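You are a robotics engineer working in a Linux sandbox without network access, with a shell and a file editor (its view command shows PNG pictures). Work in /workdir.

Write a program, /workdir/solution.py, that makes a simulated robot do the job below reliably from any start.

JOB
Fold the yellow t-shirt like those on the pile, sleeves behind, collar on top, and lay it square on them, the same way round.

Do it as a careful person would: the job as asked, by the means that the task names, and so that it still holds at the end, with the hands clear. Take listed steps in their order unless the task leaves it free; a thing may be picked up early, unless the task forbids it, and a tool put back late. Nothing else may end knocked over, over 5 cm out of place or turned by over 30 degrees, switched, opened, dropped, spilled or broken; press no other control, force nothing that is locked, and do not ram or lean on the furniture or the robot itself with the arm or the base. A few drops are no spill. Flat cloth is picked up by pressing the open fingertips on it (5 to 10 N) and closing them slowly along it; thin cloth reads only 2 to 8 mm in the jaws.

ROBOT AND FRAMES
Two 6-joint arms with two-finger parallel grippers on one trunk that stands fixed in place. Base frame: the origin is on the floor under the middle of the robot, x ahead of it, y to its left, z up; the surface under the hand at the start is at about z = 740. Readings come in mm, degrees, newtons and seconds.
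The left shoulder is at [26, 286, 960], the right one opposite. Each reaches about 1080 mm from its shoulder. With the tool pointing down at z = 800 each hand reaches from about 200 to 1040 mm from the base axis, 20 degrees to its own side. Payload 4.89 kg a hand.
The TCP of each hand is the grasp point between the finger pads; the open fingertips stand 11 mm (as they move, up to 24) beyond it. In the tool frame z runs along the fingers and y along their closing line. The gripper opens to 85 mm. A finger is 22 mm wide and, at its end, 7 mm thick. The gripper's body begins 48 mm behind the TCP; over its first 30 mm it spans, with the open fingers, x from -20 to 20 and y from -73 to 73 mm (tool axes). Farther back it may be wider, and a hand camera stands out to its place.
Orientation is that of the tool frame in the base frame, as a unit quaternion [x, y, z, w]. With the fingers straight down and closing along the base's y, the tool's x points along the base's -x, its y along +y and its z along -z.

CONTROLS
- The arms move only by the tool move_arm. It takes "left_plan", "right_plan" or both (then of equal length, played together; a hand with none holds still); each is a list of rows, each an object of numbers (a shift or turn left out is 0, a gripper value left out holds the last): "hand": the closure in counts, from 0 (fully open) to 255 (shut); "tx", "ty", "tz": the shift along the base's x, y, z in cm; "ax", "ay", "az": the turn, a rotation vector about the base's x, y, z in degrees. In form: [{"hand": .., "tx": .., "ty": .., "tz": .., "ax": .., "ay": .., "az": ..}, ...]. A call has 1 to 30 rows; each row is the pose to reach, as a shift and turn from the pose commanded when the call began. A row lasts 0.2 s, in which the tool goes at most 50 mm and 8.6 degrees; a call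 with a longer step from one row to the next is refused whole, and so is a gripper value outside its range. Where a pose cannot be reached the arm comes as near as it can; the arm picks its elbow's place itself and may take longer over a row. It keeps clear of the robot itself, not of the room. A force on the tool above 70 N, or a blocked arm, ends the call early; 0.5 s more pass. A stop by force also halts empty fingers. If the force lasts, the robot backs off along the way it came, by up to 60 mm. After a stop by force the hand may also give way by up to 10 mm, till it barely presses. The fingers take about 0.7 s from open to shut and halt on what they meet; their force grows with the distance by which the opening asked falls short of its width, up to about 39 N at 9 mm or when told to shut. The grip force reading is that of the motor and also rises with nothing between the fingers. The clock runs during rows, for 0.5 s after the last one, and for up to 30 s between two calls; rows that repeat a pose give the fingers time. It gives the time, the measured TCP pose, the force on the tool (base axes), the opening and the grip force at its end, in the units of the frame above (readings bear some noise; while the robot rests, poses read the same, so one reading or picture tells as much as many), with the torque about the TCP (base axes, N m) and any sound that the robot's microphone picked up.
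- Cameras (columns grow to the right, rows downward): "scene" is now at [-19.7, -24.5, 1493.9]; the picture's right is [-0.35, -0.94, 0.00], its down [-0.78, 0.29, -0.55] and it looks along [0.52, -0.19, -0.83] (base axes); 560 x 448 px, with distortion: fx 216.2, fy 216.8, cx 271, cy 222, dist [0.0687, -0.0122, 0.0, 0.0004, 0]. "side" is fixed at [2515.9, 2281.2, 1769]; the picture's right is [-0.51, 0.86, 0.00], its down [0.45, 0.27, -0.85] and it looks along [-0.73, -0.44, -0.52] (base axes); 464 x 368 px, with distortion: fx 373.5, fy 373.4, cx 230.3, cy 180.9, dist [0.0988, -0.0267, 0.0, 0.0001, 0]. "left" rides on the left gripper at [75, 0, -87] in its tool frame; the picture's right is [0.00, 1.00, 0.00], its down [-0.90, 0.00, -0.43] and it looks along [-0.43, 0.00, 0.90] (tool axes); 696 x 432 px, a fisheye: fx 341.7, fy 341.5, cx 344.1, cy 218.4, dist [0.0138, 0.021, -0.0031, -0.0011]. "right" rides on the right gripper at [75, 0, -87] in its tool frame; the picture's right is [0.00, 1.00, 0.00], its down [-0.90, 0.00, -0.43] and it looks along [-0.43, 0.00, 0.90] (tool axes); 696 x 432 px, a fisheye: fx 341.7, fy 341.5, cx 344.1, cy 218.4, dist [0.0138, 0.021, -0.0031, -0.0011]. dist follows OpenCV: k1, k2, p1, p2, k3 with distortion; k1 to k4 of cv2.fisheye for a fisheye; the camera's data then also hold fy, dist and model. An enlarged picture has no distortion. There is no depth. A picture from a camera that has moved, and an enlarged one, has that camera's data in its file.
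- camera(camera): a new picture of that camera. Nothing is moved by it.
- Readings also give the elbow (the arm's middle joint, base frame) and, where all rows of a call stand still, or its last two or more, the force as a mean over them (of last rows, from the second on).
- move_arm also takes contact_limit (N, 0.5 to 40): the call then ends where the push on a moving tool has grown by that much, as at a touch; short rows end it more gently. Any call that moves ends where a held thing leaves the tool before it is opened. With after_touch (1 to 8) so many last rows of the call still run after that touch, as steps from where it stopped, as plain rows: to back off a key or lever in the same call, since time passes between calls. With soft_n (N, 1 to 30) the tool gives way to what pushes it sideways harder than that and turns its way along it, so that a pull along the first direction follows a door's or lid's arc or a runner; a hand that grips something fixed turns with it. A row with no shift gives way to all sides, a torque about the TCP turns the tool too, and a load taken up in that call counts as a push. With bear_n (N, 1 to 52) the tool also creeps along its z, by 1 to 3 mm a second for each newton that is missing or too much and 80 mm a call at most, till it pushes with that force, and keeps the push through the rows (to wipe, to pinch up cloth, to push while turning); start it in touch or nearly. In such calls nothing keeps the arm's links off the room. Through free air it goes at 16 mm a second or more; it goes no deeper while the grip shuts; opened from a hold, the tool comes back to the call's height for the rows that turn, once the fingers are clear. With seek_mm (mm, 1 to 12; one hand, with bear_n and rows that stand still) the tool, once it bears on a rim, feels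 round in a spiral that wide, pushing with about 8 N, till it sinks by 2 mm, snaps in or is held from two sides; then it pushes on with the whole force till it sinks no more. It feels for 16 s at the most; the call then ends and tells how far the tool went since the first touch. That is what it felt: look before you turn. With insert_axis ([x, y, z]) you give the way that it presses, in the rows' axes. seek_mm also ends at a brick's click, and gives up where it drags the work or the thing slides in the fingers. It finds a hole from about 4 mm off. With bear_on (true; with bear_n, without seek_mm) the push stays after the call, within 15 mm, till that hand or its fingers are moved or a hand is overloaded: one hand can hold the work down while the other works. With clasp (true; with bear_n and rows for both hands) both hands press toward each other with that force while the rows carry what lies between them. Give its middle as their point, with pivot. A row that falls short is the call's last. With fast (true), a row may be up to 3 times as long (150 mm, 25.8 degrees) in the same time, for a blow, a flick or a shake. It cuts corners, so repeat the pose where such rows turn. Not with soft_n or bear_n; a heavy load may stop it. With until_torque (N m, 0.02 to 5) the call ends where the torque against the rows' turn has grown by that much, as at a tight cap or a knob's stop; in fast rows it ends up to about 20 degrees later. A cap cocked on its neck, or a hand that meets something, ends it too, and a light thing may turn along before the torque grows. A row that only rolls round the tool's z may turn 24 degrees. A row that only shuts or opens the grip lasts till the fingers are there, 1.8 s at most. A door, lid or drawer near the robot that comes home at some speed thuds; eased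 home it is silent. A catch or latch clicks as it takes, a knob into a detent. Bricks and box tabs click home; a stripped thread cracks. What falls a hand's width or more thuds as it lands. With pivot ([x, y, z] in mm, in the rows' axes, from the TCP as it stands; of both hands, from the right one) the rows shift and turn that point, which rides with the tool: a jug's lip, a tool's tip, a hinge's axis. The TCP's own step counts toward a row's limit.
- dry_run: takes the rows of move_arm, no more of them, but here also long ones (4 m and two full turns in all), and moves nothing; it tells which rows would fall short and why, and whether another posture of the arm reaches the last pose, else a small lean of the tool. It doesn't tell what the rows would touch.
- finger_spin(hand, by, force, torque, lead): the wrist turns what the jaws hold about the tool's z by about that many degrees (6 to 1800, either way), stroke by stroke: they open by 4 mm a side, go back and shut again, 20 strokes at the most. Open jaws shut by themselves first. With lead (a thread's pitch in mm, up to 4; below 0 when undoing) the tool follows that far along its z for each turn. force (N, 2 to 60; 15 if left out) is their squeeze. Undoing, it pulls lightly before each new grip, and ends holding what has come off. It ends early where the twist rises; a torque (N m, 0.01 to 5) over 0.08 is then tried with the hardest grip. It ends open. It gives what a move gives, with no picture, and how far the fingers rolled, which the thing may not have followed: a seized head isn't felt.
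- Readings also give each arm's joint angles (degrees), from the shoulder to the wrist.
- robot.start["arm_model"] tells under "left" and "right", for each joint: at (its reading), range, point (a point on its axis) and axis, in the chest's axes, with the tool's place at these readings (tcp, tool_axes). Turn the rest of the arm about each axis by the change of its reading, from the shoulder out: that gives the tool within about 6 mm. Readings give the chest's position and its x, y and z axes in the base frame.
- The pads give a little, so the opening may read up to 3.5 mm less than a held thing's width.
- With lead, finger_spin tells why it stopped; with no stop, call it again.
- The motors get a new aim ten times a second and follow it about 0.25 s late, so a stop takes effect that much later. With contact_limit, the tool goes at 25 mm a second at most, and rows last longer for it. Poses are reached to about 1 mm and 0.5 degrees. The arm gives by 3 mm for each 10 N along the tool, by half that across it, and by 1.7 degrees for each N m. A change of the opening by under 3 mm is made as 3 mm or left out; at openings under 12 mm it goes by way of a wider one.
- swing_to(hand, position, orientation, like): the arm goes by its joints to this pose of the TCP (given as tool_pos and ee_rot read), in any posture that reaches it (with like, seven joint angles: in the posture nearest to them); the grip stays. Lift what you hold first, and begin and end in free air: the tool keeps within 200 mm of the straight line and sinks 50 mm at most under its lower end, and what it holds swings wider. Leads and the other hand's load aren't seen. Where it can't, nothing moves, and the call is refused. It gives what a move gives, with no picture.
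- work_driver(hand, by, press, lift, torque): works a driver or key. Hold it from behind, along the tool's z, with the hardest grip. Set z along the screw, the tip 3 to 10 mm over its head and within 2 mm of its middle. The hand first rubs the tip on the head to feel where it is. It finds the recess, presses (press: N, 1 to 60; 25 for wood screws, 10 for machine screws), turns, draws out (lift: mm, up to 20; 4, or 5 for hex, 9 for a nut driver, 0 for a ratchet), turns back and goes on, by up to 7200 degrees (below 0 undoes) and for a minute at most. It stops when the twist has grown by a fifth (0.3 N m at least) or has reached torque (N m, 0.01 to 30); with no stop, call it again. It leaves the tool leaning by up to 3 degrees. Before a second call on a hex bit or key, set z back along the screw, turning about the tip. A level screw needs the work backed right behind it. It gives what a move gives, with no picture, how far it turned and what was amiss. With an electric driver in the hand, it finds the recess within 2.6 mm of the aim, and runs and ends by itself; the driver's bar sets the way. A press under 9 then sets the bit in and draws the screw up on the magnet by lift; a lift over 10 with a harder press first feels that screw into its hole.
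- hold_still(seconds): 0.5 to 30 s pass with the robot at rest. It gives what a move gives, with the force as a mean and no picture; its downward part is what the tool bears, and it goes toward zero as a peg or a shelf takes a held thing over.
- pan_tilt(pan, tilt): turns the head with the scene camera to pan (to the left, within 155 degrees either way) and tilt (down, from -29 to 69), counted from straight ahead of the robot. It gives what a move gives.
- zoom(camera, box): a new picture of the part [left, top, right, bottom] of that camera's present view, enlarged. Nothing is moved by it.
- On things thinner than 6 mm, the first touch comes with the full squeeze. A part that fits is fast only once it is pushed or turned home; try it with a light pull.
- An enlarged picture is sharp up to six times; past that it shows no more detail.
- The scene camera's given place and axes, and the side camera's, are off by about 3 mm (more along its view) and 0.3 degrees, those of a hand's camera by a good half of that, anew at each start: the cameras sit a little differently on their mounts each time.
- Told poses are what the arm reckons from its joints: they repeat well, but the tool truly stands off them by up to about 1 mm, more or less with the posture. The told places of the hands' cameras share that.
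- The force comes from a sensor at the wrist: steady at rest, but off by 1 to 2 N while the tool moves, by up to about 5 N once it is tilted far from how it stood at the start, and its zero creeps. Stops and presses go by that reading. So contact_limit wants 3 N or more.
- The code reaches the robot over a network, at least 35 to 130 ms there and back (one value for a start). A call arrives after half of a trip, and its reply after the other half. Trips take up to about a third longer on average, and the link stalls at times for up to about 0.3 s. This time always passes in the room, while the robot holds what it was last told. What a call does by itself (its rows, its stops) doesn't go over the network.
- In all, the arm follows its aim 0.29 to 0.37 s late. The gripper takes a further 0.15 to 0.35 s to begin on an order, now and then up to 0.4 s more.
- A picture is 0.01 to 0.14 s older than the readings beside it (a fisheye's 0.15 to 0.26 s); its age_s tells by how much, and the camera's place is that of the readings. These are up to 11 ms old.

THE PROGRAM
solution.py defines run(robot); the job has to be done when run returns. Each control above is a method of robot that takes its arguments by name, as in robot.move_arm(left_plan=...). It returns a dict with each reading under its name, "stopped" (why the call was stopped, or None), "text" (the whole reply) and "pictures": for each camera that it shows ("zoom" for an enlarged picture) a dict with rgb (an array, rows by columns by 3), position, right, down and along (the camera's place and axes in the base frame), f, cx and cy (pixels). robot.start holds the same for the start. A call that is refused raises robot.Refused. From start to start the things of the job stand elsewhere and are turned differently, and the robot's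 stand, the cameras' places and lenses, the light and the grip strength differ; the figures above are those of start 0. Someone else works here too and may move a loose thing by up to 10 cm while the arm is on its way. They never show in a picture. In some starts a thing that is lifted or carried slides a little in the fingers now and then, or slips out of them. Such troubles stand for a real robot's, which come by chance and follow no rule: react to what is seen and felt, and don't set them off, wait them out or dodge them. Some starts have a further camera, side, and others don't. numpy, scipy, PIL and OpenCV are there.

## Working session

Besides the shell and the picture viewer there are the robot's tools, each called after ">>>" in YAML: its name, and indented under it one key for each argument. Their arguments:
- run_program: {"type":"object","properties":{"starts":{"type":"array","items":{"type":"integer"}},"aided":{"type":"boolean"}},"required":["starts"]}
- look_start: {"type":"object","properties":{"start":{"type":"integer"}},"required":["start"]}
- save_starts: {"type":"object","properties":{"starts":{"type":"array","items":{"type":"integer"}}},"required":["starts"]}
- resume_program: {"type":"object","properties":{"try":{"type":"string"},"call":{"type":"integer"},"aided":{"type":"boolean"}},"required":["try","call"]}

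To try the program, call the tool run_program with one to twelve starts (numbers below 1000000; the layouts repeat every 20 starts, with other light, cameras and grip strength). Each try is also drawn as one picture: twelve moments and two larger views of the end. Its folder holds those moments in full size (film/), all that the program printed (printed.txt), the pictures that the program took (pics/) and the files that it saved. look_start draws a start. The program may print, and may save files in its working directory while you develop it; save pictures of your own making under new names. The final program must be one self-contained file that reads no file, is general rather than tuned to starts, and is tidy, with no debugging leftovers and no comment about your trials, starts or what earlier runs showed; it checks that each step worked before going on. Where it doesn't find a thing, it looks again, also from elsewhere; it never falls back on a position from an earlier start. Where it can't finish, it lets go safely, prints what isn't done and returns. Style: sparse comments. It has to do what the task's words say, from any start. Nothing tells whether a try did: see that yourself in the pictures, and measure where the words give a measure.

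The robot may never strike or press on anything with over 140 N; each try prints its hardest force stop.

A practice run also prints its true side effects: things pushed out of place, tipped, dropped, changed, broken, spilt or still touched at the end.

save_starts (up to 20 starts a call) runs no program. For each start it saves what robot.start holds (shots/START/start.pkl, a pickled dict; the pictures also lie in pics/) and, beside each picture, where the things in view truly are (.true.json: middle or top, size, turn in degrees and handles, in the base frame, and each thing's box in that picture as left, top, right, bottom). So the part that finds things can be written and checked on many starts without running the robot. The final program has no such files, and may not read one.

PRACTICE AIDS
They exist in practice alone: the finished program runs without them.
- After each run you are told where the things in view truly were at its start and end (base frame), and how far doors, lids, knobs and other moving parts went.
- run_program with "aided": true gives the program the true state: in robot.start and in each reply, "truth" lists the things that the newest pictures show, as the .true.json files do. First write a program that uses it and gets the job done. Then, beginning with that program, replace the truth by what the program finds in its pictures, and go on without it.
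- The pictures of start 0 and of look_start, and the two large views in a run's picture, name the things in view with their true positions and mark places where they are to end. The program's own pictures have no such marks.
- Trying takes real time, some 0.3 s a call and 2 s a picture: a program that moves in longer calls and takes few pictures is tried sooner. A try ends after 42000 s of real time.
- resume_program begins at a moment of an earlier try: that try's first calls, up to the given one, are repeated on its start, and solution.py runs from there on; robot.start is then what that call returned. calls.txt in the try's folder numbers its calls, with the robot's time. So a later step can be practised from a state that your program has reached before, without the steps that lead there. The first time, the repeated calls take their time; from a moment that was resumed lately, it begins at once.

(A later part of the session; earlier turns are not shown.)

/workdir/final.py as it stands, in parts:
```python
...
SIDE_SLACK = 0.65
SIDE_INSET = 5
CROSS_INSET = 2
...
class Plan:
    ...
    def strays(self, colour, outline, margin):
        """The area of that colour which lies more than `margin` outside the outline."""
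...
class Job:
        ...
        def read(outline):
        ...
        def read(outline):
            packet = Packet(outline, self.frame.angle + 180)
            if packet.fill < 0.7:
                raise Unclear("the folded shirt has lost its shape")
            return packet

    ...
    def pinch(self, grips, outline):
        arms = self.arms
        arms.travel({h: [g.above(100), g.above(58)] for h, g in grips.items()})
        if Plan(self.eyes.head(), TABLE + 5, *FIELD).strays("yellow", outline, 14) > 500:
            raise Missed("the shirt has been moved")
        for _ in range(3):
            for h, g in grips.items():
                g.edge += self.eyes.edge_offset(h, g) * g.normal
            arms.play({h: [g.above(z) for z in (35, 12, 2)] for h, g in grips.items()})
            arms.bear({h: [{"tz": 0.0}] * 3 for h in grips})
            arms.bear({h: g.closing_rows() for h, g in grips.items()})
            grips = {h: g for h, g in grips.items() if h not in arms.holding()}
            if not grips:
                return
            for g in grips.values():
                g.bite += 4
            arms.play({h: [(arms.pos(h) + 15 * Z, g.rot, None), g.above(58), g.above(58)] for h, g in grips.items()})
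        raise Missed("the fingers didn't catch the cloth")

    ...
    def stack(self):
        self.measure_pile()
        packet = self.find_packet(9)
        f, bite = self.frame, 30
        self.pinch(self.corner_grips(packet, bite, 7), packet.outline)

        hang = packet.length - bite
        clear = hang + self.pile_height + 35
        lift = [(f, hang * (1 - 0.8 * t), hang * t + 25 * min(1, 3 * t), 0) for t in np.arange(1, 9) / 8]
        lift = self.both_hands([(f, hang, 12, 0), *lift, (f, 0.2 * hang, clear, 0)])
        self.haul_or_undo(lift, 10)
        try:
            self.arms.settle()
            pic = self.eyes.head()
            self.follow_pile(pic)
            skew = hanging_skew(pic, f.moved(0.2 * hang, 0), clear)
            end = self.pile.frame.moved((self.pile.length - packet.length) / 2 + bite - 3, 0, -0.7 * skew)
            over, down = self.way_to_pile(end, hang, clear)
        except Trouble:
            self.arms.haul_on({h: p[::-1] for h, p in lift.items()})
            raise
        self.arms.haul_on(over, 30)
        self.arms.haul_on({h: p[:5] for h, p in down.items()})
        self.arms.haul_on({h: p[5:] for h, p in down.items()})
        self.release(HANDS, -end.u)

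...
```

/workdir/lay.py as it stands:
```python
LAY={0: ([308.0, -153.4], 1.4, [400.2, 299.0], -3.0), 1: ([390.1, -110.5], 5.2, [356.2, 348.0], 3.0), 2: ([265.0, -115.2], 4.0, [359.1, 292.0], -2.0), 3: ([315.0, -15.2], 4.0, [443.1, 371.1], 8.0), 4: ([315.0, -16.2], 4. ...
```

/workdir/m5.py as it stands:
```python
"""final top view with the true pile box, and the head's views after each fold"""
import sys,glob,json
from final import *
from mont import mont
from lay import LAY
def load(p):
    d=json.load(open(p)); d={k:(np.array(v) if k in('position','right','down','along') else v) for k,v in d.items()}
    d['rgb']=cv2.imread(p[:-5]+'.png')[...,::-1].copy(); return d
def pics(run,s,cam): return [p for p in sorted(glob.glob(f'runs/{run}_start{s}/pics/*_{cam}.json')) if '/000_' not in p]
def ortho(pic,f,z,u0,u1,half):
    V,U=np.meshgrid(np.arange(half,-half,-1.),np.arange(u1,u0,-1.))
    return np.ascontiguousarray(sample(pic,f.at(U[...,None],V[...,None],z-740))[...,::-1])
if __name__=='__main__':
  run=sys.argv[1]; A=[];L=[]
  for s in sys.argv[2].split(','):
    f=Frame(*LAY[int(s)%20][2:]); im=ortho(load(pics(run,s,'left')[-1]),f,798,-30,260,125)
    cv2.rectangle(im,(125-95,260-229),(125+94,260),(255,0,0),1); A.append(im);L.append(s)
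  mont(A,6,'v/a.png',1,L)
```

View /workdir/v/b.png

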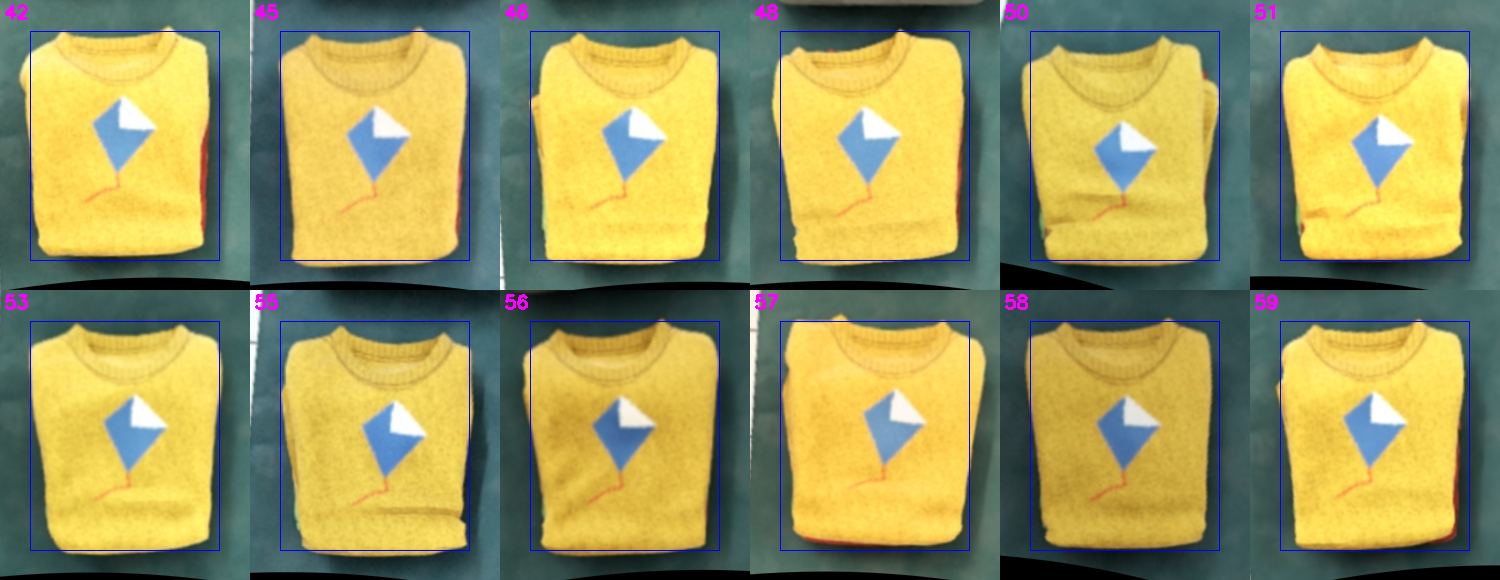

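```bash
cd /workdir && python3 replay.py 014 42,45,46,48,50,51,53,55,56,57,58,59 2>&1 | tail -20; python3 replay.py 012 20,21,24,27,29,32,34,37,38,39 2>&1 | tail -12; cat runs/014_start50/calls.txt | cut -c1-150 | tail -32
```

```text
42 {off: [2,-3,3,2,4,0,-10,-8],pile: (-1,0,0.4,42),side: [81,79],pk: (229,170,0.92),skew: (-4.2),mid: [5,10,9],w: [165,170,183],v: (-84,104),u: (3,232)} 
45 {off: [1,-1,0,2,-4,-4,-8,-2],pile: (-5,-2,0.6,44),side: [78,71],pk: (230,168,0.87),skew: (0.4),mid: [1,0,3],w: [162,173,182],v: (-90,95),u: (-7,232)} 
46 {off: [0,3,1,4,5,5,-4,0],pile: (-6,0,0.5,41),stray: [573,500],side: [77,72],pk: (231,159,0.91),skew: (0.6),mid: [0,-1,-4],w: [159,177,174],v: (-93,95),u: (-5,227)} Trying again: the shirt has been moved. The shirt measures 231 x 176 mm, the pile 218 x 17
48 {off: [-3,0,-2,2,-7,-9,-18,-6],pile: (-3,-2,0.4,42),side: [82,78],pk: (233,172,0.91),skew: (-1.1),mid: [-2,5,6],w: [161,178,184],v: (-89,102),u: (-5,232)} 
50 {off: [-1,2,0,4,-5,-2,-10,-5],pile: (-6,0,0.9,40),side: [79,78],pk: (228,170,0.91),skew: (0.6),mid: [0,4,12],w: [161,180,177],v: (-93,103),u: (-6,222)} 
51 {off: [-1,2,-1,3,0,3,-12,-4],pile: (-2,-4,1.1,40),side: [80,83],pk: (227,168,0.91),skew: (1.1),mid: [-5,-1,-1],w: [160,173,181],v: (-94,93),u: (-1,221)} 
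53 {off: [-1,5,-2,1,-5,-1,-8,-6],pile: (-4,-3,1.3,41),side: [72,81],pk: (228,160,0.91),skew: (-2.5),mid: [-3,-1,0],w: [163,176,188],v: (-96,95),u: (-5,225)} 
55 {off: [3,4,-4,2,-6,-3,-10,-9],pile: (-6,-3,1.2,41),side: [79,80],pk: (228,169,0.9),skew: (-1.9),mid: [-5,-3,-4],w: [162,182,181],v: (-98,94),u: (-7,223)} 
56 {off: [-1,0,3,3,-1,2,-12,-1],pile: (-3,0,0.8,44),side: [82,73],pk: (235,167,0.91),skew: (2.5),mid: [0,2,3],w: [164,181,193],v: (-94,102),u: (-6,231)} 
57 {off: [4,1,0,1,-3,1,-4,0],pile: (-4,0,0.1,41),side: [80,80],pk: (227,171,0.91),skew: (3.0),mid: [-2,-5,-9],w: [170,186,199],v: (-109,94),u: (4,235)} 
58 {off: [4,2,-1,-2,1,2,-7,-2],pile: (-3,1,1.4,40),side: [77,79],pk: (229,164,0.9),skew: (1.3),mid: [2,4,7],w: [164,174,184],v: (-86,100),u: (1,232)} 
59 {off: [-2,-2,3,4,-2,-2,-7,-1],pile: (-4,0,1.1,41),side: [81,77],pk: (227,162,0.89),skew: (-2.1),mid: [0,2,3],w: [161,172,181],v: (-89,99),u: (0,230)} 
20 {off: [-2,0,3,4,-2,-2,-7,-9],pile: (-3,1,1.0,43),side: [79,76],pk: (238,163,0.9),skew: (-4.0),mid: [0,1,-1],w: [160,173,179],v: (-93,89),u: (-2,234)} 
21 {off: [3,4,-2,3,1,6,-9,-2],pile: (-5,-2,0.5,45),side: [78,82],pk: (233,167,0.92),skew: (1.7),mid: [-2,1,0],w: [167,183,185],v: (-94,96),u: (-9,228)} 
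24 {off: [1,1,0,3,0,2,-8,-5],pile: (-2,0,0.3,35),side: [77,77],stray: [49,49],pk: (231,163,0.91),skew: (0.0),mid: [1,3,1],w: [163,173,187],v: (-95,98),u: (1,229)} 
27 {off: [-1,-1,2,7,-3,2,-9,0],pile: (-2,-3,0.5,37),side: [80,69],pk: (242,154,0.91),skew: (-1.1),mid: [-2,2,-2],w: [161,178,181],v: (-93,95),u: (-2,234)} 
29 {off: [-3,0,6,5,-2,5,-9,0],pile: (-4,-2,1.3,36),side: [80,72],stray: [152,56,171],pk: (237,166,0.87),skew: (1.5),mid: [-4,-2,-5],w: [157,176,178],v: (-94,93),u: (-1,222)} 
32 {off: [6,9,-3,0,2,5,-7,-3],pile: (0,0,0.2,35),side: [72,72],pk: (234,160,0.9),skew: (-1.3),mid: [0,-4,-7],w: [161,176,184],v: (-100,89),u: (0,224)} 
34 {off: [0,1,2,3,-5,-4,-9,-7],pile: (0,0,0.7,43),side: [78,70],pk: (234,164,0.9),skew: (-0.2),mid: [1,4,4],w: [158,167,176],v: (-86,93),u: (2,231)} 
37 {off: [-1,-3,2,3,-2,-1,-6,-13],pile: (-1,-1,0.2,42),side: [82,75],stray: [398,159,476],pk: (233,171,0.92),skew: (0.4)} Stopped: no more pictures. Not done: laying it square on the pile. 
38 {off: [1,1,2,3,2,2,-13,-1],pile: (2,-1,1.0,27),stray: [139,213,248,247],side: [81,78],pk: (243,167,0.92),skew: (2.8),mid: [1,-1,-2],w: [162,178,192],v: (-100,96),u: (7,229)} 
39 {off: [1,0,2,5,-1,-4,-7,-2],pile: (0,0,1.0,40),stray: [115],side: [79,75],pk: (237,161,0.93),skew: (-2.8),mid: [4,12,14],w: [161,176,187],v: (-80,111),u: (-3,235)} 
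89 90.2 s hold_still
90 90.2 s camera
91 92.8 s move_arm
92 92.9 s camera
93 93.2 s zoom
94 93.2 s dry_run
95 96.5 s move_arm
96 96.6 s camera
97 97.8 s hold_still
98 97.9 s camera
99 98.0 s camera
100 99.2 s move_arm
101 100.7 s move_arm
102 102.8 s move_arm
103 106.5 s move_arm
104 107.7 s hold_still
105 107.8 s camera
106 107.9 s dry_run
107 108.0 s dry_run
108 108.0 s dry_run
109 108.1 s dry_run
110 111.6 s move_arm
111 113.3 s move_arm
112 116.0 s move_arm
113 116.0 s dry_run
114 118.7 s move_arm
115 118.8 s dry_run
116 122.5 s move_arm
117 124.1 s move_arm
118 125.2 s hold_still
119 125.2 s camera
120 126.7 s move_arm
```

View /workdir/runs/014_start50/film.png

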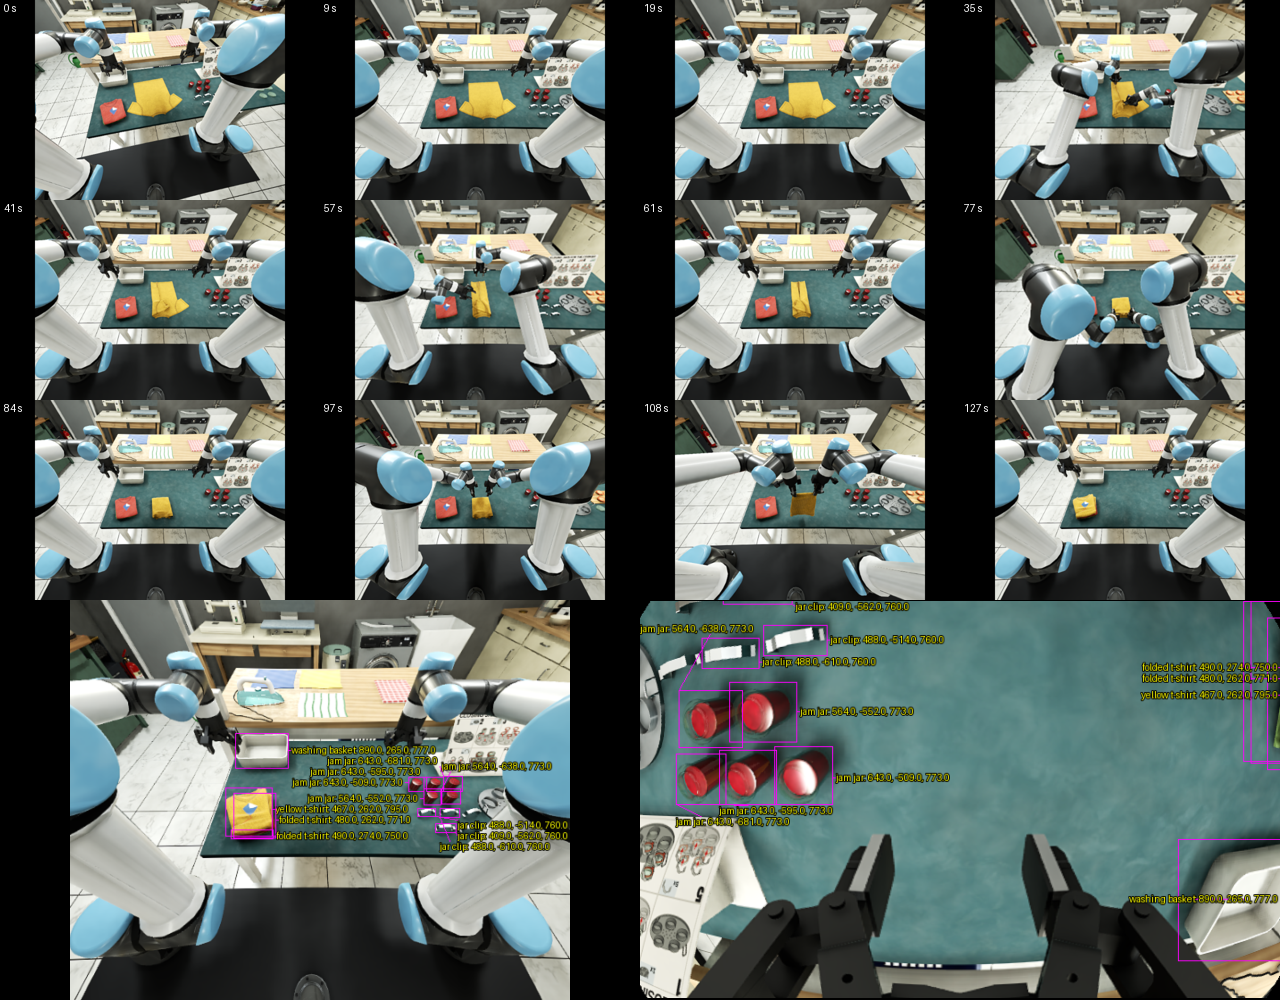

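```bash
cd /workdir && ls runs | tr '\n' ' '; echo; grep -il "size" runs/*/printed.txt | head; python3 - <<'E'
import json
d=json.load(open(__import__('glob').glob('shots/10/pics/*scene.true.json')[0]))
for t in (d if isinstance(d,list) else d.get('things',d)):
    if 'shirt' in str(t): print(t)
E
grep -i "yellow" runs/009_start*/printed.txt | tail -14 | cut -c1-260
```

```text
002_start10 003_start4 004_start5 005_start18 005_start5 005_start9 006_start0 006_start1 006_start11 006_start12 006_start13 006_start14 006_start16 006_start17 006_start19 006_start5 006_start6 006_start9 007_start0 007_start1 007_start11 007_start12 007_start13 007_start14 007_start16 007_start17 007_start18 007_start5 007_start6 007_start9 008_start0 009_start0 009_start1 009_start10 009_start12 009_start13 009_start14 009_start16 009_start17 009_start18 009_start2 009_start5 009_start9 010_start0 010_start1 010_start10 010_start11 010_start12 010_start13 010_start17 010_start18 010_start19 010_start3 010_start6 010_start8 012_start20 012_start21 012_start24 012_start27 012_start29 012_start32 012_start33 012_start34 012_start36 012_start37 012_start38 012_start39 013_start3 014_start42 014_start45 014_start46 014_start48 014_start50 014_start51 014_start53 014_start55 014_start56 014_start57 014_start58 014_start59 
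runs/003_start4/printed.txt
{'name': 'yellow t-shirt', 'centre': [584.0, -100.0, 742.0], 'corners': [[452.0, 143.0, 743.0], [487.0, -360.0, 743.0], [827.0, -250.0, 742.0], [803.0, 82.0, 742.0]], 'top_z': 748.0, 'own_corners': [[803.0, 82.0, 742.0], [827.0, -250.0, 742.0], [487.0, -360.0, 743.0], [452.0, 143.0, 743.0]], 'lies_open': 1.0, 'neck': [382.0, -115.0, 742.0], 'box': [196, 162, 347, 269]}
{'name': 'folded t-shirt', 'centre': [480.0, 262.0, 771.0], 'size': [189.0, 229.0, 21.0], 'yaw': -75.0, 'tilt': 0, 'foot_top_z': [761.0, 782.0], 'box': [123, 217, 193, 287]}
{'name': 'folded t-shirt', 'centre': [490.0, 274.0, 750.0], 'size': [189.0, 229.0, 21.0], 'yaw': -78.0, 'tilt': 0, 'foot_top_z': [738.0, 762.0], 'box': [127, 261, 192, 288]}
```

```bash
cd /workdir && python3 - <<'E'
s=open('final.py').read()
def rep(a,b):
    global s
    assert s.count(a)==1,a
    s=s.replace(a,b)
rep("SIDE_INSET = 5","SIDE_INSET = 3")
rep("+ bite - 3, 0, -0.7 * skew)","+ bite - 1, 0, -0.5 * skew)")
rep('strays("yellow", outline, 14) > 500','strays("yellow", outline, 14) > 1200')
open('final.py','w').write(s)
E
cp final.py solution.py && python3 replay.py 014 42,50,57 final.py
```

```text
42 {off: [2,-3,3,2,4,0,-11,-9],pile: (-1,0,0.4,42),side: [81,79],pk: (229,170,0.92),skew: (-4.2),mid: [5,10,9],w: [165,170,183],v: (-84,104),u: (3,232)} 
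50 {off: [-1,2,0,4,-5,-2,-10,-5],pile: (-6,0,0.9,40),side: [79,78],pk: (228,170,0.91),skew: (0.6),mid: [0,4,12],w: [161,180,177],v: (-93,103),u: (-6,222)} 
57 {off: [4,1,0,1,-3,1,-4,0],pile: (-4,0,0.1,41),side: [80,80],pk: (227,171,0.91),skew: (3.0),mid: [-2,-5,-9],w: [170,186,199],v: (-109,94),u: (4,235)} 
```

>>> run_program:
  starts: [60,61,63,64,67,69,70,72,73,74,76,77]

```text
start 60: the program ran to its end; ended at 126 s after 122 calls; force stops 0; side effects: none; picture: runs/015_start60/film.png
truly, at the start (base frame, mm): yellow t-shirt middle [528.0, -148.0, 742.0], its own corners (two of the hem, then the upper outer ends) [[755.0, 24.0, 742.0], [763.0, -309.0, 742.0], [420.0, -403.0, 743.0], [407.0, 101.0, 743.0]], the middle of its top edge [325.0, -153.0, 742.0], 100% lying open; jam jar middle [543.0, -509.0, 773.0], turned -90.0 degrees; folded t-shirt middle [514.0, 293.0, 771.0], turned -93.0 degrees; jam jar middle [543.0, -595.0, 773.0], turned -90.0 degrees; jam jar middle [464.0, -552.0, 773.0], turned -90.0 degrees; folded t-shirt middle [524.0, 293.0, 750.0], turned -95.0 degrees; jam jar middle [543.0, -681.0, 773.0], turned -90.0 degrees; jam jar middle [464.0, -638.0, 773.0], turned -90.0 degrees; jar clip middle [388.0, -514.0, 760.0], turned -84.0 degrees; washing basket middle [790.0, 265.0, 777.0], turned -88.0 degrees; jar clip middle [388.0, -610.0, 760.0], turned -94.0 degrees
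truly, at the end (base frame, mm): yellow t-shirt middle [505.0, 297.0, 796.0], its own corners (two of the hem, then the upper outer ends) [[602.0, 330.0, 791.0], [600.0, 255.0, 790.0], [540.0, 351.0, 791.0], [544.0, 242.0, 797.0]], the middle of its top edge [617.0, 294.0, 783.0], 25% lying open; folded t-shirt middle [514.0, 293.0, 771.0], turned -93.0 degrees; folded t-shirt middle [524.0, 293.0, 750.0], turned -95.0 degrees; jam jar middle [543.0, -509.0, 773.0], turned -90.0 degrees; washing basket middle [790.0, 265.0, 777.0], turned -88.0 degrees; jam jar middle [464.0, -552.0, 773.0], turned -90.0 degrees; jam jar middle [543.0, -595.0, 773.0], turned -90.0 degrees; jar clip middle [388.0, -514.0, 760.0], turned -84.0 degrees; jam jar middle [464.0, -638.0, 773.0], turned -90.0 degrees; jam jar middle [543.0, -681.0, 773.0], turned -90.0 degrees; jar clip middle [388.0, -610.0, 760.0], turned -94.0 degrees; jar clip middle [309.0, -562.0, 760.0], turned -97.0 degrees
The shirt measures 220 x 177 mm, the pile 218 x 177 mm; edges within 7 mm, turned by 0 degrees.

start 61: the program ran to its end; ended at 118 s after 121 calls; force stops 0; side effects: none; picture: runs/015_start61/film.png
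truly, at the start (base frame, mm): yellow t-shirt middle [609.0, -91.0, 742.0], its own corners (two of the hem, then the upper outer ends) [[825.0, 96.0, 742.0], [854.0, -236.0, 742.0], [517.0, -352.0, 743.0], [472.0, 151.0, 743.0]], the middle of its top edge [407.0, -109.0, 742.0], 100% lying open; jam jar middle [643.0, -459.0, 773.0], turned -90.0 degrees; jam jar middle [643.0, -545.0, 773.0], turned -90.0 degrees; jam jar middle [564.0, -502.0, 773.0], turned -90.0 degrees; folded t-shirt middle [470.0, 354.0, 771.0], turned -87.0 degrees; jam jar middle [564.0, -588.0, 773.0], turned -90.0 degrees; jar clip middle [488.0, -464.0, 760.0], turned -84.0 degrees; jam jar middle [643.0, -631.0, 773.0], turned -90.0 degrees; folded t-shirt middle [481.0, 359.0, 750.0], turned -90.0 degrees; jar clip middle [488.0, -560.0, 760.0], turned -94.0 degrees; jar clip middle [409.0, -512.0, 760.0], turned -97.0 degrees; jar clip middle [488.0, -656.0, 760.0], turned -81.0 degrees; washing basket middle [890.0, 315.0, 777.0], turned -88.0 degrees; jar clip middle [409.0, -608.0, 760.0], turned -87.0 degrees
truly, at the end (base frame, mm): yellow t-shirt middle [455.0, 353.0, 796.0], its own corners (two of the hem, then the upper outer ends) [[545.0, 379.0, 800.0], [562.0, 316.0, 788.0], [487.0, 356.0, 787.0], [485.0, 291.0, 800.0]], the middle of its top edge [570.0, 358.0, 783.0], 25% lying open; jam jar middle [643.0, -459.0, 773.0], turned -90.0 degrees; folded t-shirt middle [470.0, 354.0, 771.0], turned -87.0 degrees; folded t-shirt middle [481.0, 359.0, 750.0], turned -90.0 degrees; jam jar middle [564.0, -502.0, 773.0], turned -90.0 degrees; jar clip middle [488.0, -464.0, 760.0], turned -84.0 degrees; jam jar middle [643.0, -545.0, 773.0], turned -90.0 degrees;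 jam jar middle [564.0, -588.0, 773.0], turned -90.0 degrees; jar clip middle [488.0, -560.0, 760.0], turned -94.0 degrees; jar clip middle [409.0, -512.0, 760.0], turned -97.0 degrees; washing basket middle [890.0, 315.0, 777.0], turned -88.0 degrees; jam jar middle [643.0, -631.0, 773.0], turned -90.0 degrees; jar clip middle [409.0, -608.0, 760.0], turned -87.0 degrees; jar clip middle [488.0, -656.0, 760.0], turned -81.0 degrees
The shirt measures 223 x 169 mm, the pile 217 x 177 mm; edges within 4 mm, turned by -1 degrees.

start 63: the program ran to its end; ended at 119 s after 115 calls; force stops 0; side effects: none; picture: runs/015_start63/film.png
truly, at the start (base frame, mm): yellow t-shirt middle [534.0, 0.0, 742.0], its own corners (two of the hem, then the upper outer ends) [[753.0, 182.0, 742.0], [777.0, -150.0, 742.0], [437.0, -260.0, 743.0], [402.0, 243.0, 743.0]], the middle of its top edge [332.0, -15.0, 742.0], 100% lying open; folded t-shirt middle [556.0, 387.0, 771.0], turned -82.0 degrees; folded t-shirt middle [567.0, 397.0, 750.0], turned -85.0 degrees; jam jar middle [593.0, -409.0, 773.0], turned -90.0 degrees; jar clip middle [438.0, -414.0, 760.0], turned -84.0 degrees; jam jar middle [514.0, -452.0, 773.0], turned -90.0 degrees; washing basket middle [840.0, 365.0, 777.0], turned -88.0 degrees; jam jar middle [593.0, -495.0, 773.0], turned -90.0 degrees; jar clip middle [359.0, -462.0, 760.0], turned -97.0 degrees; jar clip middle [438.0, -510.0, 760.0], turned -94.0 degrees; jam jar middle [514.0, -538.0, 773.0], turned -90.0 degrees
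truly, at the end (base frame, mm): yellow t-shirt middle [552.0, 387.0, 796.0], its own corners (two of the hem, then the upper outer ends) [[625.0, 435.0, 787.0], [632.0, 355.0, 788.0], [597.0, 449.0, 806.0], [616.0, 342.0, 802.0]], the middle of its top edge [672.0, 404.0, 777.0], 27% lying open; jam jar middle [593.0, -409.0, 773.0], turned -90.0 degrees; folded t-shirt middle [556.0, 387.0, 771.0], turned -82.0 degrees; folded t-shirt middle [567.0, 397.0, 750.0], turned -85.0 degrees; jam jar middle [514.0, -452.0, 773.0], turned -90.0 degrees; jam jar middle [593.0, -495.0, 773.0], turned -90.0 degrees; jar clip middle [438.0, -414.0, 760.0], turned -84.0 degrees; jam jar middle [514.0, -538.0, 773.0], turned -90.0 degrees; jam jar middle [593.0, -581.0, 773.0], turned -90.0 degrees; jar clip middle [438.0, -510.0, 760.0], turned -94.0 degrees; washing basket middle [840.0, 365.0, 777.0], turned -88.0 degrees; jar clip middle [359.0, -462.0, 760.0], turned -97.0 degrees; jar clip middle [438.0, -606.0, 760.0], turned -81.0 degrees; jar clip middle [359.0, -558.0, 760.0], turned -87.0 degrees
The shirt measures 230 x 175 mm, the pile 219 x 177 mm; edges within 8 mm, turned by -3 degrees.

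start 64: the program ran to its end; ended at 119 s after 115 calls; force stops 0; side effects: none; picture: runs/015_start64/film.png
truly, at the start (base frame, mm): yellow t-shirt middle [534.0, 0.0, 742.0], its own corners (two of the hem, then the upper outer ends) [[753.0, 182.0, 742.0], [777.0, -150.0, 742.0], [437.0, -260.0, 743.0], [402.0, 243.0, 743.0]], the middle of its top edge [332.0, -15.0, 742.0], 100% lying open; folded t-shirt middle [528.0, 377.0, 771.0], turned -82.0 degrees; folded t-shirt middle [540.0, 387.0, 750.0], turned -85.0 degrees; jam jar middle [593.0, -409.0, 773.0], turned -90.0 degrees; jar clip middle [438.0, -414.0, 760.0], turned -84.0 degrees; jam jar middle [514.0, -452.0, 773.0], turned -90.0 degrees; jam jar middle [593.0, -495.0, 773.0], turned -90.0 degrees; jar clip middle [359.0, -462.0, 760.0], turned -97.0 degrees; jar clip middle [438.0, -510.0, 760.0], turned -94.0 degrees; jam jar middle [514.0, -538.0, 773.0], turned -90.0 degrees; washing basket middle [840.0, 365.0, 777.0], turned -88.0 degrees
truly, at the end (base frame, mm): yellow t-shirt middle [530.0, 379.0, 796.0], its own corners (two of the hem, then the upper outer ends) [[617.0, 450.0, 786.0], [604.0, 349.0, 794.0], [571.0, 442.0, 805.0], [578.0, 332.0, 791.0]], the middle of its top edge [642.0, 398.0, 779.0], 27% lying open; jam jar middle [593.0, -409.0, 773.0], turned -90.0 degrees; folded t-shirt middle [528.0, 377.0, 771.0], turned -82.0 degrees; folded t-shirt middle [540.0, 387.0, 750.0], turned -85.0 degrees; jam jar middle [514.0, -452.0, 773.0], turned -90.0 degrees; jam jar middle [593.0, -495.0, 773.0], turned -90.0 degrees; jar clip middle [438.0, -414.0, 760.0], turned -84.0 degrees; jam jar middle [514.0, -538.0, 773.0], turned -90.0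 degrees; jam jar middle [593.0, -581.0, 773.0], turned -90.0 degrees; jar clip middle [438.0, -510.0, 760.0], turned -94.0 degrees; washing basket middle [840.0, 365.0, 777.0], turned -88.0 degrees; jar clip middle [359.0, -462.0, 760.0], turned -97.0 degrees; jar clip middle [438.0, -606.0, 760.0], turned -81.0 degrees; jar clip middle [359.0, -558.0, 760.0], turned -87.0 degrees
The shirt measures 217 x 178 mm, the pile 219 x 177 mm; edges within 9 mm, turned by 0 degrees.

start 67: the program ran to its end; ended at 130 s after 115 calls; force stops 0; side effects: none; picture: runs/015_start67/film.png
truly, at the start (base frame, mm): yellow t-shirt middle [584.0, 0.0, 742.0], its own corners (two of the hem, then the upper outer ends) [[803.0, 182.0, 742.0], [827.0, -150.0, 742.0], [487.0, -260.0, 743.0], [452.0, 243.0, 743.0]], the middle of its top edge [382.0, -15.0, 742.0], 100% lying open; folded t-shirt middle [522.0, 381.0, 771.0], turned -88.0 degrees; folded t-shirt middle [532.0, 386.0, 750.0], turned -91.0 degrees; jam jar middle [643.0, -409.0, 773.0], turned -90.0 degrees; jam jar middle [564.0, -452.0, 773.0], turned -90.0 degrees; jar clip middle [488.0, -414.0, 760.0], turned -84.0 degrees; jam jar middle [643.0, -495.0, 773.0], turned -90.0 degrees; jar clip middle [409.0, -462.0, 760.0], turned -97.0 degrees; jar clip middle [488.0, -510.0, 760.0], turned -94.0 degrees; jam jar middle [564.0, -538.0, 773.0], turned -90.0 degrees; jam jar middle [643.0, -581.0, 773.0], turned -90.0 degrees; jar clip middle [409.0, -558.0, 760.0], turned -87.0 degrees; jar clip middle [488.0, -606.0, 760.0], turned -81.0 degrees
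truly, at the end (base frame, mm): yellow t-shirt middle [524.0, 388.0, 797.0], its own corners (two of the hem, then the upper outer ends) [[614.0, 468.0, 784.0], [602.0, 328.0, 785.0], [563.0, 387.0, 792.0], [587.0, 372.0, 790.0]], the middle of its top edge [638.0, 396.0, 782.0], 29% lying open; jam jar middle [643.0, -409.0, 773.0], turned -90.0 degrees; folded t-shirt middle [522.0, 381.0, 771.0], turned -88.0 degrees; jam jar middle [564.0, -452.0, 773.0], turned -90.0 degrees; folded t-shirt middle [532.0, 386.0, 750.0], turned -91.0 degrees; jar clip middle [488.0, -414.0, 760.0], turned -84.0 degrees; jam jar middle [643.0, -495.0, 773.0], turned -90.0 degrees; jam jar middle [564.0, -538.0, 773.0], turned -90.0 degrees; jar clip middle [488.0, -510.0, 760.0], turned -94.0 degrees; jar clip middle [409.0, -462.0, 760.0], turned -97.0 degrees; jam jar middle [643.0, -581.0, 773.0], turned -90.0 degrees; washing basket middle [890.0, 365.0, 777.0], turned -88.0 degrees; jar clip middle [409.0, -558.0, 760.0], turned -87.0 degrees; jar clip middle [488.0, -606.0, 760.0], turned -81.0 degrees
The shirt measures 228 x 193 mm, the pile 219 x 177 mm; edges within 22 mm, turned by 3 degrees.

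start 69: the program ran to its end; ended at 124 s after 114 calls; force stops 0; side effects: none; picture: runs/015_start69/film.png
truly, at the start (base frame, mm): yellow t-shirt middle [634.0, 0.0, 742.0], its own corners (two of the hem, then the upper outer ends) [[853.0, 182.0, 742.0], [877.0, -150.0, 742.0], [537.0, -260.0, 743.0], [502.0, 243.0, 743.0]], the middle of its top edge [432.0, -15.0, 742.0], 100% lying open; folded t-shirt middle [623.0, 394.0, 771.0], turned -88.0 degrees; folded t-shirt middle [634.0, 399.0, 750.0], turned -90.0 degrees; jam jar middle [693.0, -409.0, 773.0], turned -90.0 degrees; jar clip middle [538.0, -414.0, 760.0], turned -84.0 degrees; jam jar middle [614.0, -452.0, 773.0], turned -90.0 degrees; jam jar middle [693.0, -495.0, 773.0], turned -90.0 degrees; jar clip middle [459.0, -462.0, 760.0], turned -97.0 degrees; jar clip middle [538.0, -510.0, 760.0], turned -94.0 degrees; jam jar middle [614.0, -538.0, 773.0], turned -90.0 degrees
truly, at the end (base frame, mm): yellow t-shirt middle [616.0, 397.0, 796.0], its own corners (two of the hem, then the upper outer ends) [[706.0, 448.0, 784.0], [694.0, 368.0, 796.0], [672.0, 452.0, 805.0], [654.0, 393.0, 786.0]], the middle of its top edge [732.0, 407.0, 783.0], 26% lying open; folded t-shirt middle [623.0, 394.0, 771.0], turned -88.0 degrees; jam jar middle [693.0, -409.0, 773.0], turned -90.0 degrees; jam jar middle [614.0, -452.0, 773.0], turned -90.0 degrees; jar clip middle [538.0, -414.0, 760.0], turned -84.0 degrees; folded t-shirt middle [634.0, 399.0, 750.0], turned -90.0 degrees; jam jar middle [693.0, -495.0, 773.0], turned -90.0 degrees; jar clip middle [538.0, -510.0, 760.0], turned -94.0 degrees; jar clip middle [459.0, -462.0, 760.0], turned -97.0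 degrees; jam jar middle [614.0, -538.0, 773.0], turned -90.0 degrees; jam jar middle [693.0, -581.0, 773.0], turned -90.0 degrees; jar clip middle [459.0, -558.0, 760.0], turned -87.0 degrees; jar clip middle [538.0, -606.0, 760.0], turned -81.0 degrees; washing basket middle [940.0, 365.0, 777.0], turned -88.0 degrees
The shirt measures 227 x 176 mm, the pile 217 x 176 mm; edges within 11 mm, turned by 0 degrees.

start 70: the program ran to its end; ended at 130 s after 120 calls; force stops 0; side effects: none; picture: runs/015_start70/film.png
truly, at the start (base frame, mm): yellow t-shirt middle [584.0, -100.0, 742.0], its own corners (two of the hem, then the upper outer ends) [[803.0, 82.0, 742.0], [827.0, -250.0, 742.0], [487.0, -360.0, 743.0], [452.0, 144.0, 743.0]], the middle of its top edge [382.0, -114.0, 742.0], 100% lying open; folded t-shirt middle [480.0, 262.0, 771.0], turned -75.0 degrees; jam jar middle [643.0, -509.0, 773.0], turned -90.0 degrees; jar clip middle [488.0, -513.0, 760.0], turned -84.0 degrees; jam jar middle [564.0, -552.0, 773.0], turned -90.0 degrees; folded t-shirt middle [490.0, 274.0, 750.0], turned -78.0 degrees; washing basket middle [890.0, 265.0, 777.0], turned -88.0 degrees; jam jar middle [643.0, -595.0, 773.0], turned -90.0 degrees; jar clip middle [409.0, -562.0, 760.0], turned -97.0 degrees; jar clip middle [488.0, -610.0, 760.0], turned -94.0 degrees; jam jar middle [564.0, -638.0, 773.0], turned -90.0 degrees; jam jar middle [643.0, -681.0, 773.0], turned -90.0 degrees; jar clip middle [409.0, -658.0, 760.0], turned -87.0 degrees; jar clip middle [488.0, -706.0, 760.0], turned -81.0 degrees
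truly, at the end (base frame, mm): yellow t-shirt middle [471.0, 259.0, 795.0], its own corners (two of the hem, then the upper outer ends) [[551.0, 296.0, 793.0], [569.0, 249.0, 789.0], [504.0, 328.0, 793.0], [524.0, 211.0, 799.0]], the middle of its top edge [585.0, 297.0, 783.0], 27% lying open; folded t-shirt middle [480.0, 262.0, 771.0], turned -75.0 degrees; folded t-shirt middle [490.0, 274.0, 750.0], turned -78.0 degrees; jam jar middle [643.0, -509.0, 773.0], turned -90.0 degrees; jam jar middle [564.0, -552.0, 773.0], turned -90.0 degrees; jar clip middle [488.0, -513.0, 760.0], turned -84.0 degrees; jam jar middle [643.0, -595.0, 773.0], turned -90.0 degrees; washing basket middle [890.0, 265.0, 777.0], turned -88.0 degrees; jar clip middle [409.0, -562.0, 760.0], turned -97.0 degrees; jar clip middle [488.0, -610.0, 760.0], turned -94.0 degrees; jam jar middle [564.0, -638.0, 773.0], turned -90.0 degrees; jam jar middle [643.0, -681.0, 773.0], turned -90.0 degrees
The shirt measures 226 x 175 mm, the pile 218 x 177 mm; edges within 7 mm, turned by -0 degrees.

start 72: the program ran to its end; ended at 128 s after 121 calls; force stops 0; side effects: none; picture: runs/015_start72/film.png
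truly, at the start (base frame, mm): yellow t-shirt middle [544.0, -67.0, 742.0], its own corners (two of the hem, then the upper outer ends) [[755.0, 125.0, 742.0], [793.0, -205.0, 742.0], [459.0, -331.0, 743.0], [401.0, 171.0, 743.0]], the middle of its top edge [342.0, -90.0, 742.0], 100% lying open; jam jar middle [593.0, -409.0, 773.0], turned -90.0 degrees; jam jar middle [514.0, -452.0, 773.0], turned -90.0 degrees; folded t-shirt middle [422.0, 374.0, 771.0], turned -98.0 degrees; jam jar middle [593.0, -495.0, 773.0], turned -90.0 degrees; jar clip middle [438.0, -414.0, 760.0], turned -84.0 degrees; folded t-shirt middle [432.0, 370.0, 750.0], turned -100.0 degrees; jam jar middle [514.0, -538.0, 773.0], turned -90.0 degrees; jar clip middle [438.0, -510.0, 760.0], turned -94.0 degrees; jam jar middle [593.0, -581.0, 773.0], turned -90.0 degrees; jar clip middle [359.0, -462.0, 760.0], turned -97.0 degrees; washing basket middle [840.0, 365.0, 777.0], turned -88.0 degrees; jar clip middle [438.0, -606.0, 760.0], turned -81.0 degrees; jar clip middle [359.0, -558.0, 760.0], turned -87.0 degrees
truly, at the end (base frame, mm): yellow t-shirt middle [418.0, 373.0, 797.0], its own corners (two of the hem, then the upper outer ends) [[497.0, 396.0, 786.0], [498.0, 316.0, 786.0], [458.0, 420.0, 797.0], [480.0, 322.0, 800.0]], the middle of its top edge [532.0, 350.0, 783.0], 27% lying open; jam jar middle [593.0, -409.0, 773.0], turned -90.0 degrees; jam jar middle [514.0, -452.0, 773.0], turned -90.0 degrees; jam jar middle [593.0, -495.0, 773.0], turned -90.0 degrees; folded t-shirt middle [422.0, 374.0, 771.0], turned -98.0 degrees; jar clip middle [438.0, -414.0, 760.0], turned -84.0 degrees; folded t-shirt middle [432.0, 370.0, 750.0], turned -100.0 degrees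; jam jar middle [514.0, -538.0, 773.0], turned -90.0 degrees; jam jar middle [593.0, -581.0, 773.0], turned -90.0 degrees; jar clip middle [438.0, -510.0, 760.0], turned -94.0 degrees; washing basket middle [840.0, 365.0, 777.0], turned -88.0 degrees; jar clip middle [359.0, -462.0, 760.0], turned -97.0 degrees; jar clip middle [438.0, -606.0, 760.0], turned -81.0 degrees; jar clip middle [359.0, -558.0, 760.0], turned -87.0 degrees
The shirt measures 226 x 183 mm, the pile 219 x 177 mm; edges within 10 mm, turned by -1 degrees.

start 73: the program ran to its end; ended at 123 s after 125 calls; force stops 0; side effects: none; picture: runs/015_start73/film.png
truly, at the start (base frame, mm): yellow t-shirt middle [589.0, -148.0, 742.0], its own corners (two of the hem, then the upper outer ends) [[804.0, 40.0, 742.0], [835.0, -292.0, 742.0], [498.0, -409.0, 743.0], [451.0, 93.0, 743.0]], the middle of its top edge [387.0, -166.0, 742.0], 100% lying open; jam jar middle [593.0, -509.0, 773.0], turned -90.0 degrees; folded t-shirt middle [499.0, 282.0, 771.0], turned -88.0 degrees; jam jar middle [593.0, -595.0, 773.0], turned -90.0 degrees; folded t-shirt middle [510.0, 287.0, 750.0], turned -90.0 degrees; jam jar middle [514.0, -552.0, 773.0], turned -90.0 degrees; jar clip middle [438.0, -514.0, 760.0], turned -84.0 degrees; jam jar middle [514.0, -638.0, 773.0], turned -90.0 degrees; jam jar middle [593.0, -681.0, 773.0], turned -90.0 degrees; jar clip middle [438.0, -610.0, 760.0], turned -94.0 degrees; washing basket middle [840.0, 265.0, 777.0], turned -88.0 degrees; jar clip middle [359.0, -562.0, 760.0], turned -97.0 degrees; jar clip middle [438.0, -706.0, 760.0], turned -81.0 degrees
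truly, at the end (base frame, mm): yellow t-shirt middle [491.0, 283.0, 796.0], its own corners (two of the hem, then the upper outer ends) [[581.0, 312.0, 786.0], [574.0, 227.0, 784.0], [540.0, 338.0, 791.0], [543.0, 229.0, 812.0]], the middle of its top edge [603.0, 299.0, 783.0], 27% lying open; folded t-shirt middle [499.0, 282.0, 771.0], turned -88.0 degrees; folded t-shirt middle [510.0, 287.0, 750.0], turned -90.0 degrees; jam jar middle [593.0, -509.0, 773.0], turned -90.0 degrees; jam jar middle [514.0, -552.0, 773.0], turned -90.0 degrees; jar clip middle [438.0, -514.0, 760.0], turned -84.0 degrees; washing basket middle [840.0, 265.0, 777.0], turned -88.0 degrees; jam jar middle [593.0, -595.0, 773.0], turned -90.0 degrees; jam jar middle [514.0, -638.0, 773.0], turned -90.0 degrees; jar clip middle [438.0, -610.0, 760.0], turned -94.0 degrees; jar clip middle [359.0, -562.0, 760.0], turned -97.0 degrees; jam jar middle [593.0, -681.0, 773.0], turned -90.0 degrees
The shirt measures 223 x 177 mm, the pile 218 x 177 mm; edges within 8 mm, turned by 1 degrees.

start 74: the program ran to its end; ended at 131 s after 115 calls; force stops 0; side effects: none; picture: runs/015_start74/film.png
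truly, at the start (base frame, mm): yellow t-shirt middle [568.0, 45.0, 742.0], its own corners (two of the hem, then the upper outer ends) [[768.0, 248.0, 742.0], [824.0, -80.0, 742.0], [497.0, -223.0, 743.0], [412.0, 274.0, 743.0]], the middle of its top edge [368.0, 11.0, 742.0], 100% lying open; folded t-shirt middle [529.0, 469.0, 771.0], turned -86.0 degrees; folded t-shirt middle [541.0, 476.0, 750.0], turned -88.0 degrees; jar clip middle [488.0, -314.0, 760.0], turned -84.0 degrees; jam jar middle [643.0, -309.0, 773.0], turned -90.0 degrees; jam jar middle [564.0, -352.0, 773.0], turned -90.0 degrees; washing basket middle [890.0, 465.0, 777.0], turned -88.0 degrees; jar clip middle [409.0, -362.0, 760.0], turned -97.0 degrees; jam jar middle [643.0, -395.0, 773.0], turned -90.0 degrees; jar clip middle [488.0, -410.0, 760.0], turned -94.0 degrees; jam jar middle [564.0, -438.0, 773.0], turned -90.0 degrees; jar clip middle [409.0, -458.0, 760.0], turned -87.0 degrees; jam jar middle [643.0, -481.0, 773.0], turned -90.0 degrees; jar clip middle [488.0, -506.0, 760.0], turned -81.0 degrees
truly, at the end (base frame, mm): yellow t-shirt middle [523.0, 472.0, 796.0], its own corners (two of the hem, then the upper outer ends) [[599.0, 530.0, 785.0], [606.0, 425.0, 785.0], [574.0, 532.0, 805.0], [589.0, 429.0, 795.0]], the middle of its top edge [645.0, 482.0, 782.0], 28% lying open; jam jar middle [564.0, -352.0, 773.0], turned -90.0 degrees; jam jar middle [643.0, -309.0, 773.0], turned -90.0 degrees; jam jar middle [643.0, -395.0, 773.0], turned -90.0 degrees; jam jar middle [564.0, -438.0, 773.0], turned -90.0 degrees; jar clip middle [488.0, -314.0, 760.0], turned -84.0 degrees; jar clip middle [488.0, -410.0, 760.0], turned -94.0 degrees; jam jar middle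 [643.0, -481.0, 773.0], turned -90.0 degrees; folded t-shirt middle [529.0, 469.0, 771.0], turned -86.0 degrees; folded t-shirt middle [541.0, 476.0, 750.0], turned -88.0 degrees; jar clip middle [409.0, -362.0, 760.0], turned -97.0 degrees; jar clip middle [488.0, -506.0, 760.0], turned -81.0 degrees; jar clip middle [409.0, -458.0, 760.0], turned -87.0 degrees; washing basket middle [890.0, 465.0, 777.0], turned -88.0 degrees; cooker rack middle [520.0, -680.0, 761.0], turned -90.0 degrees; leaflet middle [819.0, -680.0, 873.0], turned -90.0 degrees
The shirt measures 233 x 178 mm, the pile 219 x 177 mm; edges within 12 mm, turned by 0 degrees.

start 76: the program ran to its end; ended at 125 s after 115 calls; force stops 0; side effects: none; picture: runs/015_start76/film.png
truly, at the start (base frame, mm): yellow t-shirt middle [645.0, -53.0, 742.0], its own corners (two of the hem, then the upper outer ends) [[876.0, 114.0, 742.0], [877.0, -219.0, 742.0], [531.0, -306.0, 743.0], [530.0, 199.0, 743.0]], the middle of its top edge [442.0, -53.0, 742.0], 100% lying open; folded t-shirt middle [659.0, 362.0, 771.0], turned -94.0 degrees; folded t-shirt middle [669.0, 361.0, 750.0], turned -97.0 degrees; jar clip middle [538.0, -414.0, 760.0], turned -84.0 degrees; jam jar middle [614.0, -452.0, 773.0], turned -90.0 degrees; jam jar middle [693.0, -409.0, 773.0], turned -90.0 degrees; jar clip middle [459.0, -462.0, 760.0], turned -97.0 degrees; jar clip middle [538.0, -510.0, 760.0], turned -94.0 degrees; jam jar middle [693.0, -495.0, 773.0], turned -90.0 degrees; jam jar middle [614.0, -538.0, 773.0], turned -90.0 degrees; washing basket middle [940.0, 365.0, 777.0], turned -88.0 degrees; jar clip middle [459.0, -558.0, 760.0], turned -87.0 degrees; jam jar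 middle [693.0, -581.0, 773.0], turned -90.0 degrees; jar clip middle [538.0, -606.0, 760.0], turned -81.0 degrees
truly, at the end (base frame, mm): yellow t-shirt middle [652.0, 364.0, 797.0], its own corners (two of the hem, then the upper outer ends) [[734.0, 411.0, 785.0], [726.0, 305.0, 787.0], [699.0, 344.0, 798.0], [702.0, 312.0, 803.0]], the middle of its top edge [774.0, 357.0, 782.0], 28% lying open; folded t-shirt middle [659.0, 362.0, 771.0], turned -94.0 degrees; jam jar middle [693.0, -409.0, 773.0], turned -90.0 degrees; jam jar middle [614.0, -452.0, 773.0], turned -90.0 degrees; jar clip middle [538.0, -414.0, 760.0], turned -84.0 degrees; folded t-shirt middle [669.0, 361.0, 750.0], turned -97.0 degrees; jam jar middle [693.0, -495.0, 773.0], turned -90.0 degrees; jar clip middle [538.0, -510.0, 760.0], turned -94.0 degrees; jar clip middle [459.0, -462.0, 760.0], turned -97.0 degrees; jam jar middle [614.0, -538.0, 773.0], turned -90.0 degrees; jam jar middle [693.0, -581.0, 773.0], turned -90.0 degrees; jar clip middle [459.0, -558.0, 760.0], turned -87.0 degrees; jar clip middle [538.0, -606.0, 760.0], turned -81.0 degrees; washing basket middle [940.0, 365.0, 777.0], turned -88.0 degrees
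The shirt measures 233 x 181 mm, the pile 219 x 178 mm; edges within 10 mm, turned by 0 degrees.

start 77: the program ran to its end; ended at 125 s after 116 calls; force stops 0; side effects: none; picture: runs/015_start77/film.png
truly, at the start (base frame, mm): yellow t-shirt middle [559.0, 63.0, 742.0], its own corners (two of the hem, then the upper outer ends) [[778.0, 245.0, 742.0], [802.0, -87.0, 742.0], [462.0, -197.0, 742.0], [427.0, 306.0, 742.0]], the middle of its top edge [357.0, 48.0, 742.0], 100% lying open; folded t-shirt middle [516.0, 494.0, 771.0], turned -87.0 degrees; folded t-shirt middle [527.0, 499.0, 750.0], turned -90.0 degrees; jam jar middle [593.0, -309.0, 773.0], turned -90.0 degrees; jar clip middle [438.0, -314.0, 760.0], turned -84.0 degrees; jam jar middle [514.0, -352.0, 773.0], turned -90.0 degrees; washing basket middle [840.0, 465.0, 777.0], turned -88.0 degrees; jam jar middle [593.0, -395.0, 773.0], turned -90.0 degrees
truly, at the end (base frame, mm): yellow t-shirt middle [505.0, 492.0, 798.0], its own corners (two of the hem, then the upper outer ends) [[594.0, 535.0, 790.0], [592.0, 463.0, 793.0], [549.0, 484.0, 798.0], [562.0, 457.0, 805.0]], the middle of its top edge [616.0, 486.0, 783.0], 25% lying open; jam jar middle [593.0, -309.0, 773.0], turned -90.0 degrees; jam jar middle [593.0, -395.0, 773.0], turned -90.0 degrees; jam jar middle [514.0, -352.0, 773.0], turned -90.0 degrees; jam jar middle [514.0, -438.0, 773.0], turned -90.0 degrees; jam jar middle [593.0, -481.0, 773.0], turned -90.0 degrees; jar clip middle [438.0, -314.0, 760.0], turned -84.0 degrees; folded t-shirt middle [516.0, 494.0, 771.0], turned -87.0 degrees; jar clip middle [438.0, -410.0, 760.0], turned -94.0 degrees; folded t-shirt middle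 [527.0, 499.0, 750.0], turned -90.0 degrees; jar clip middle [438.0, -506.0, 760.0], turned -81.0 degrees; jar clip middle [359.0, -362.0, 760.0], turned -97.0 degrees; jar clip middle [359.0, -458.0, 760.0], turned -87.0 degrees; washing basket middle [840.0, 465.0, 777.0], turned -88.0 degrees; leaflet middle [769.0, -680.0, 873.0], turned -90.0 degrees
The shirt measures 224 x 173 mm, the pile 220 x 178 mm; edges within 5 mm, turned by -4 degrees.
```

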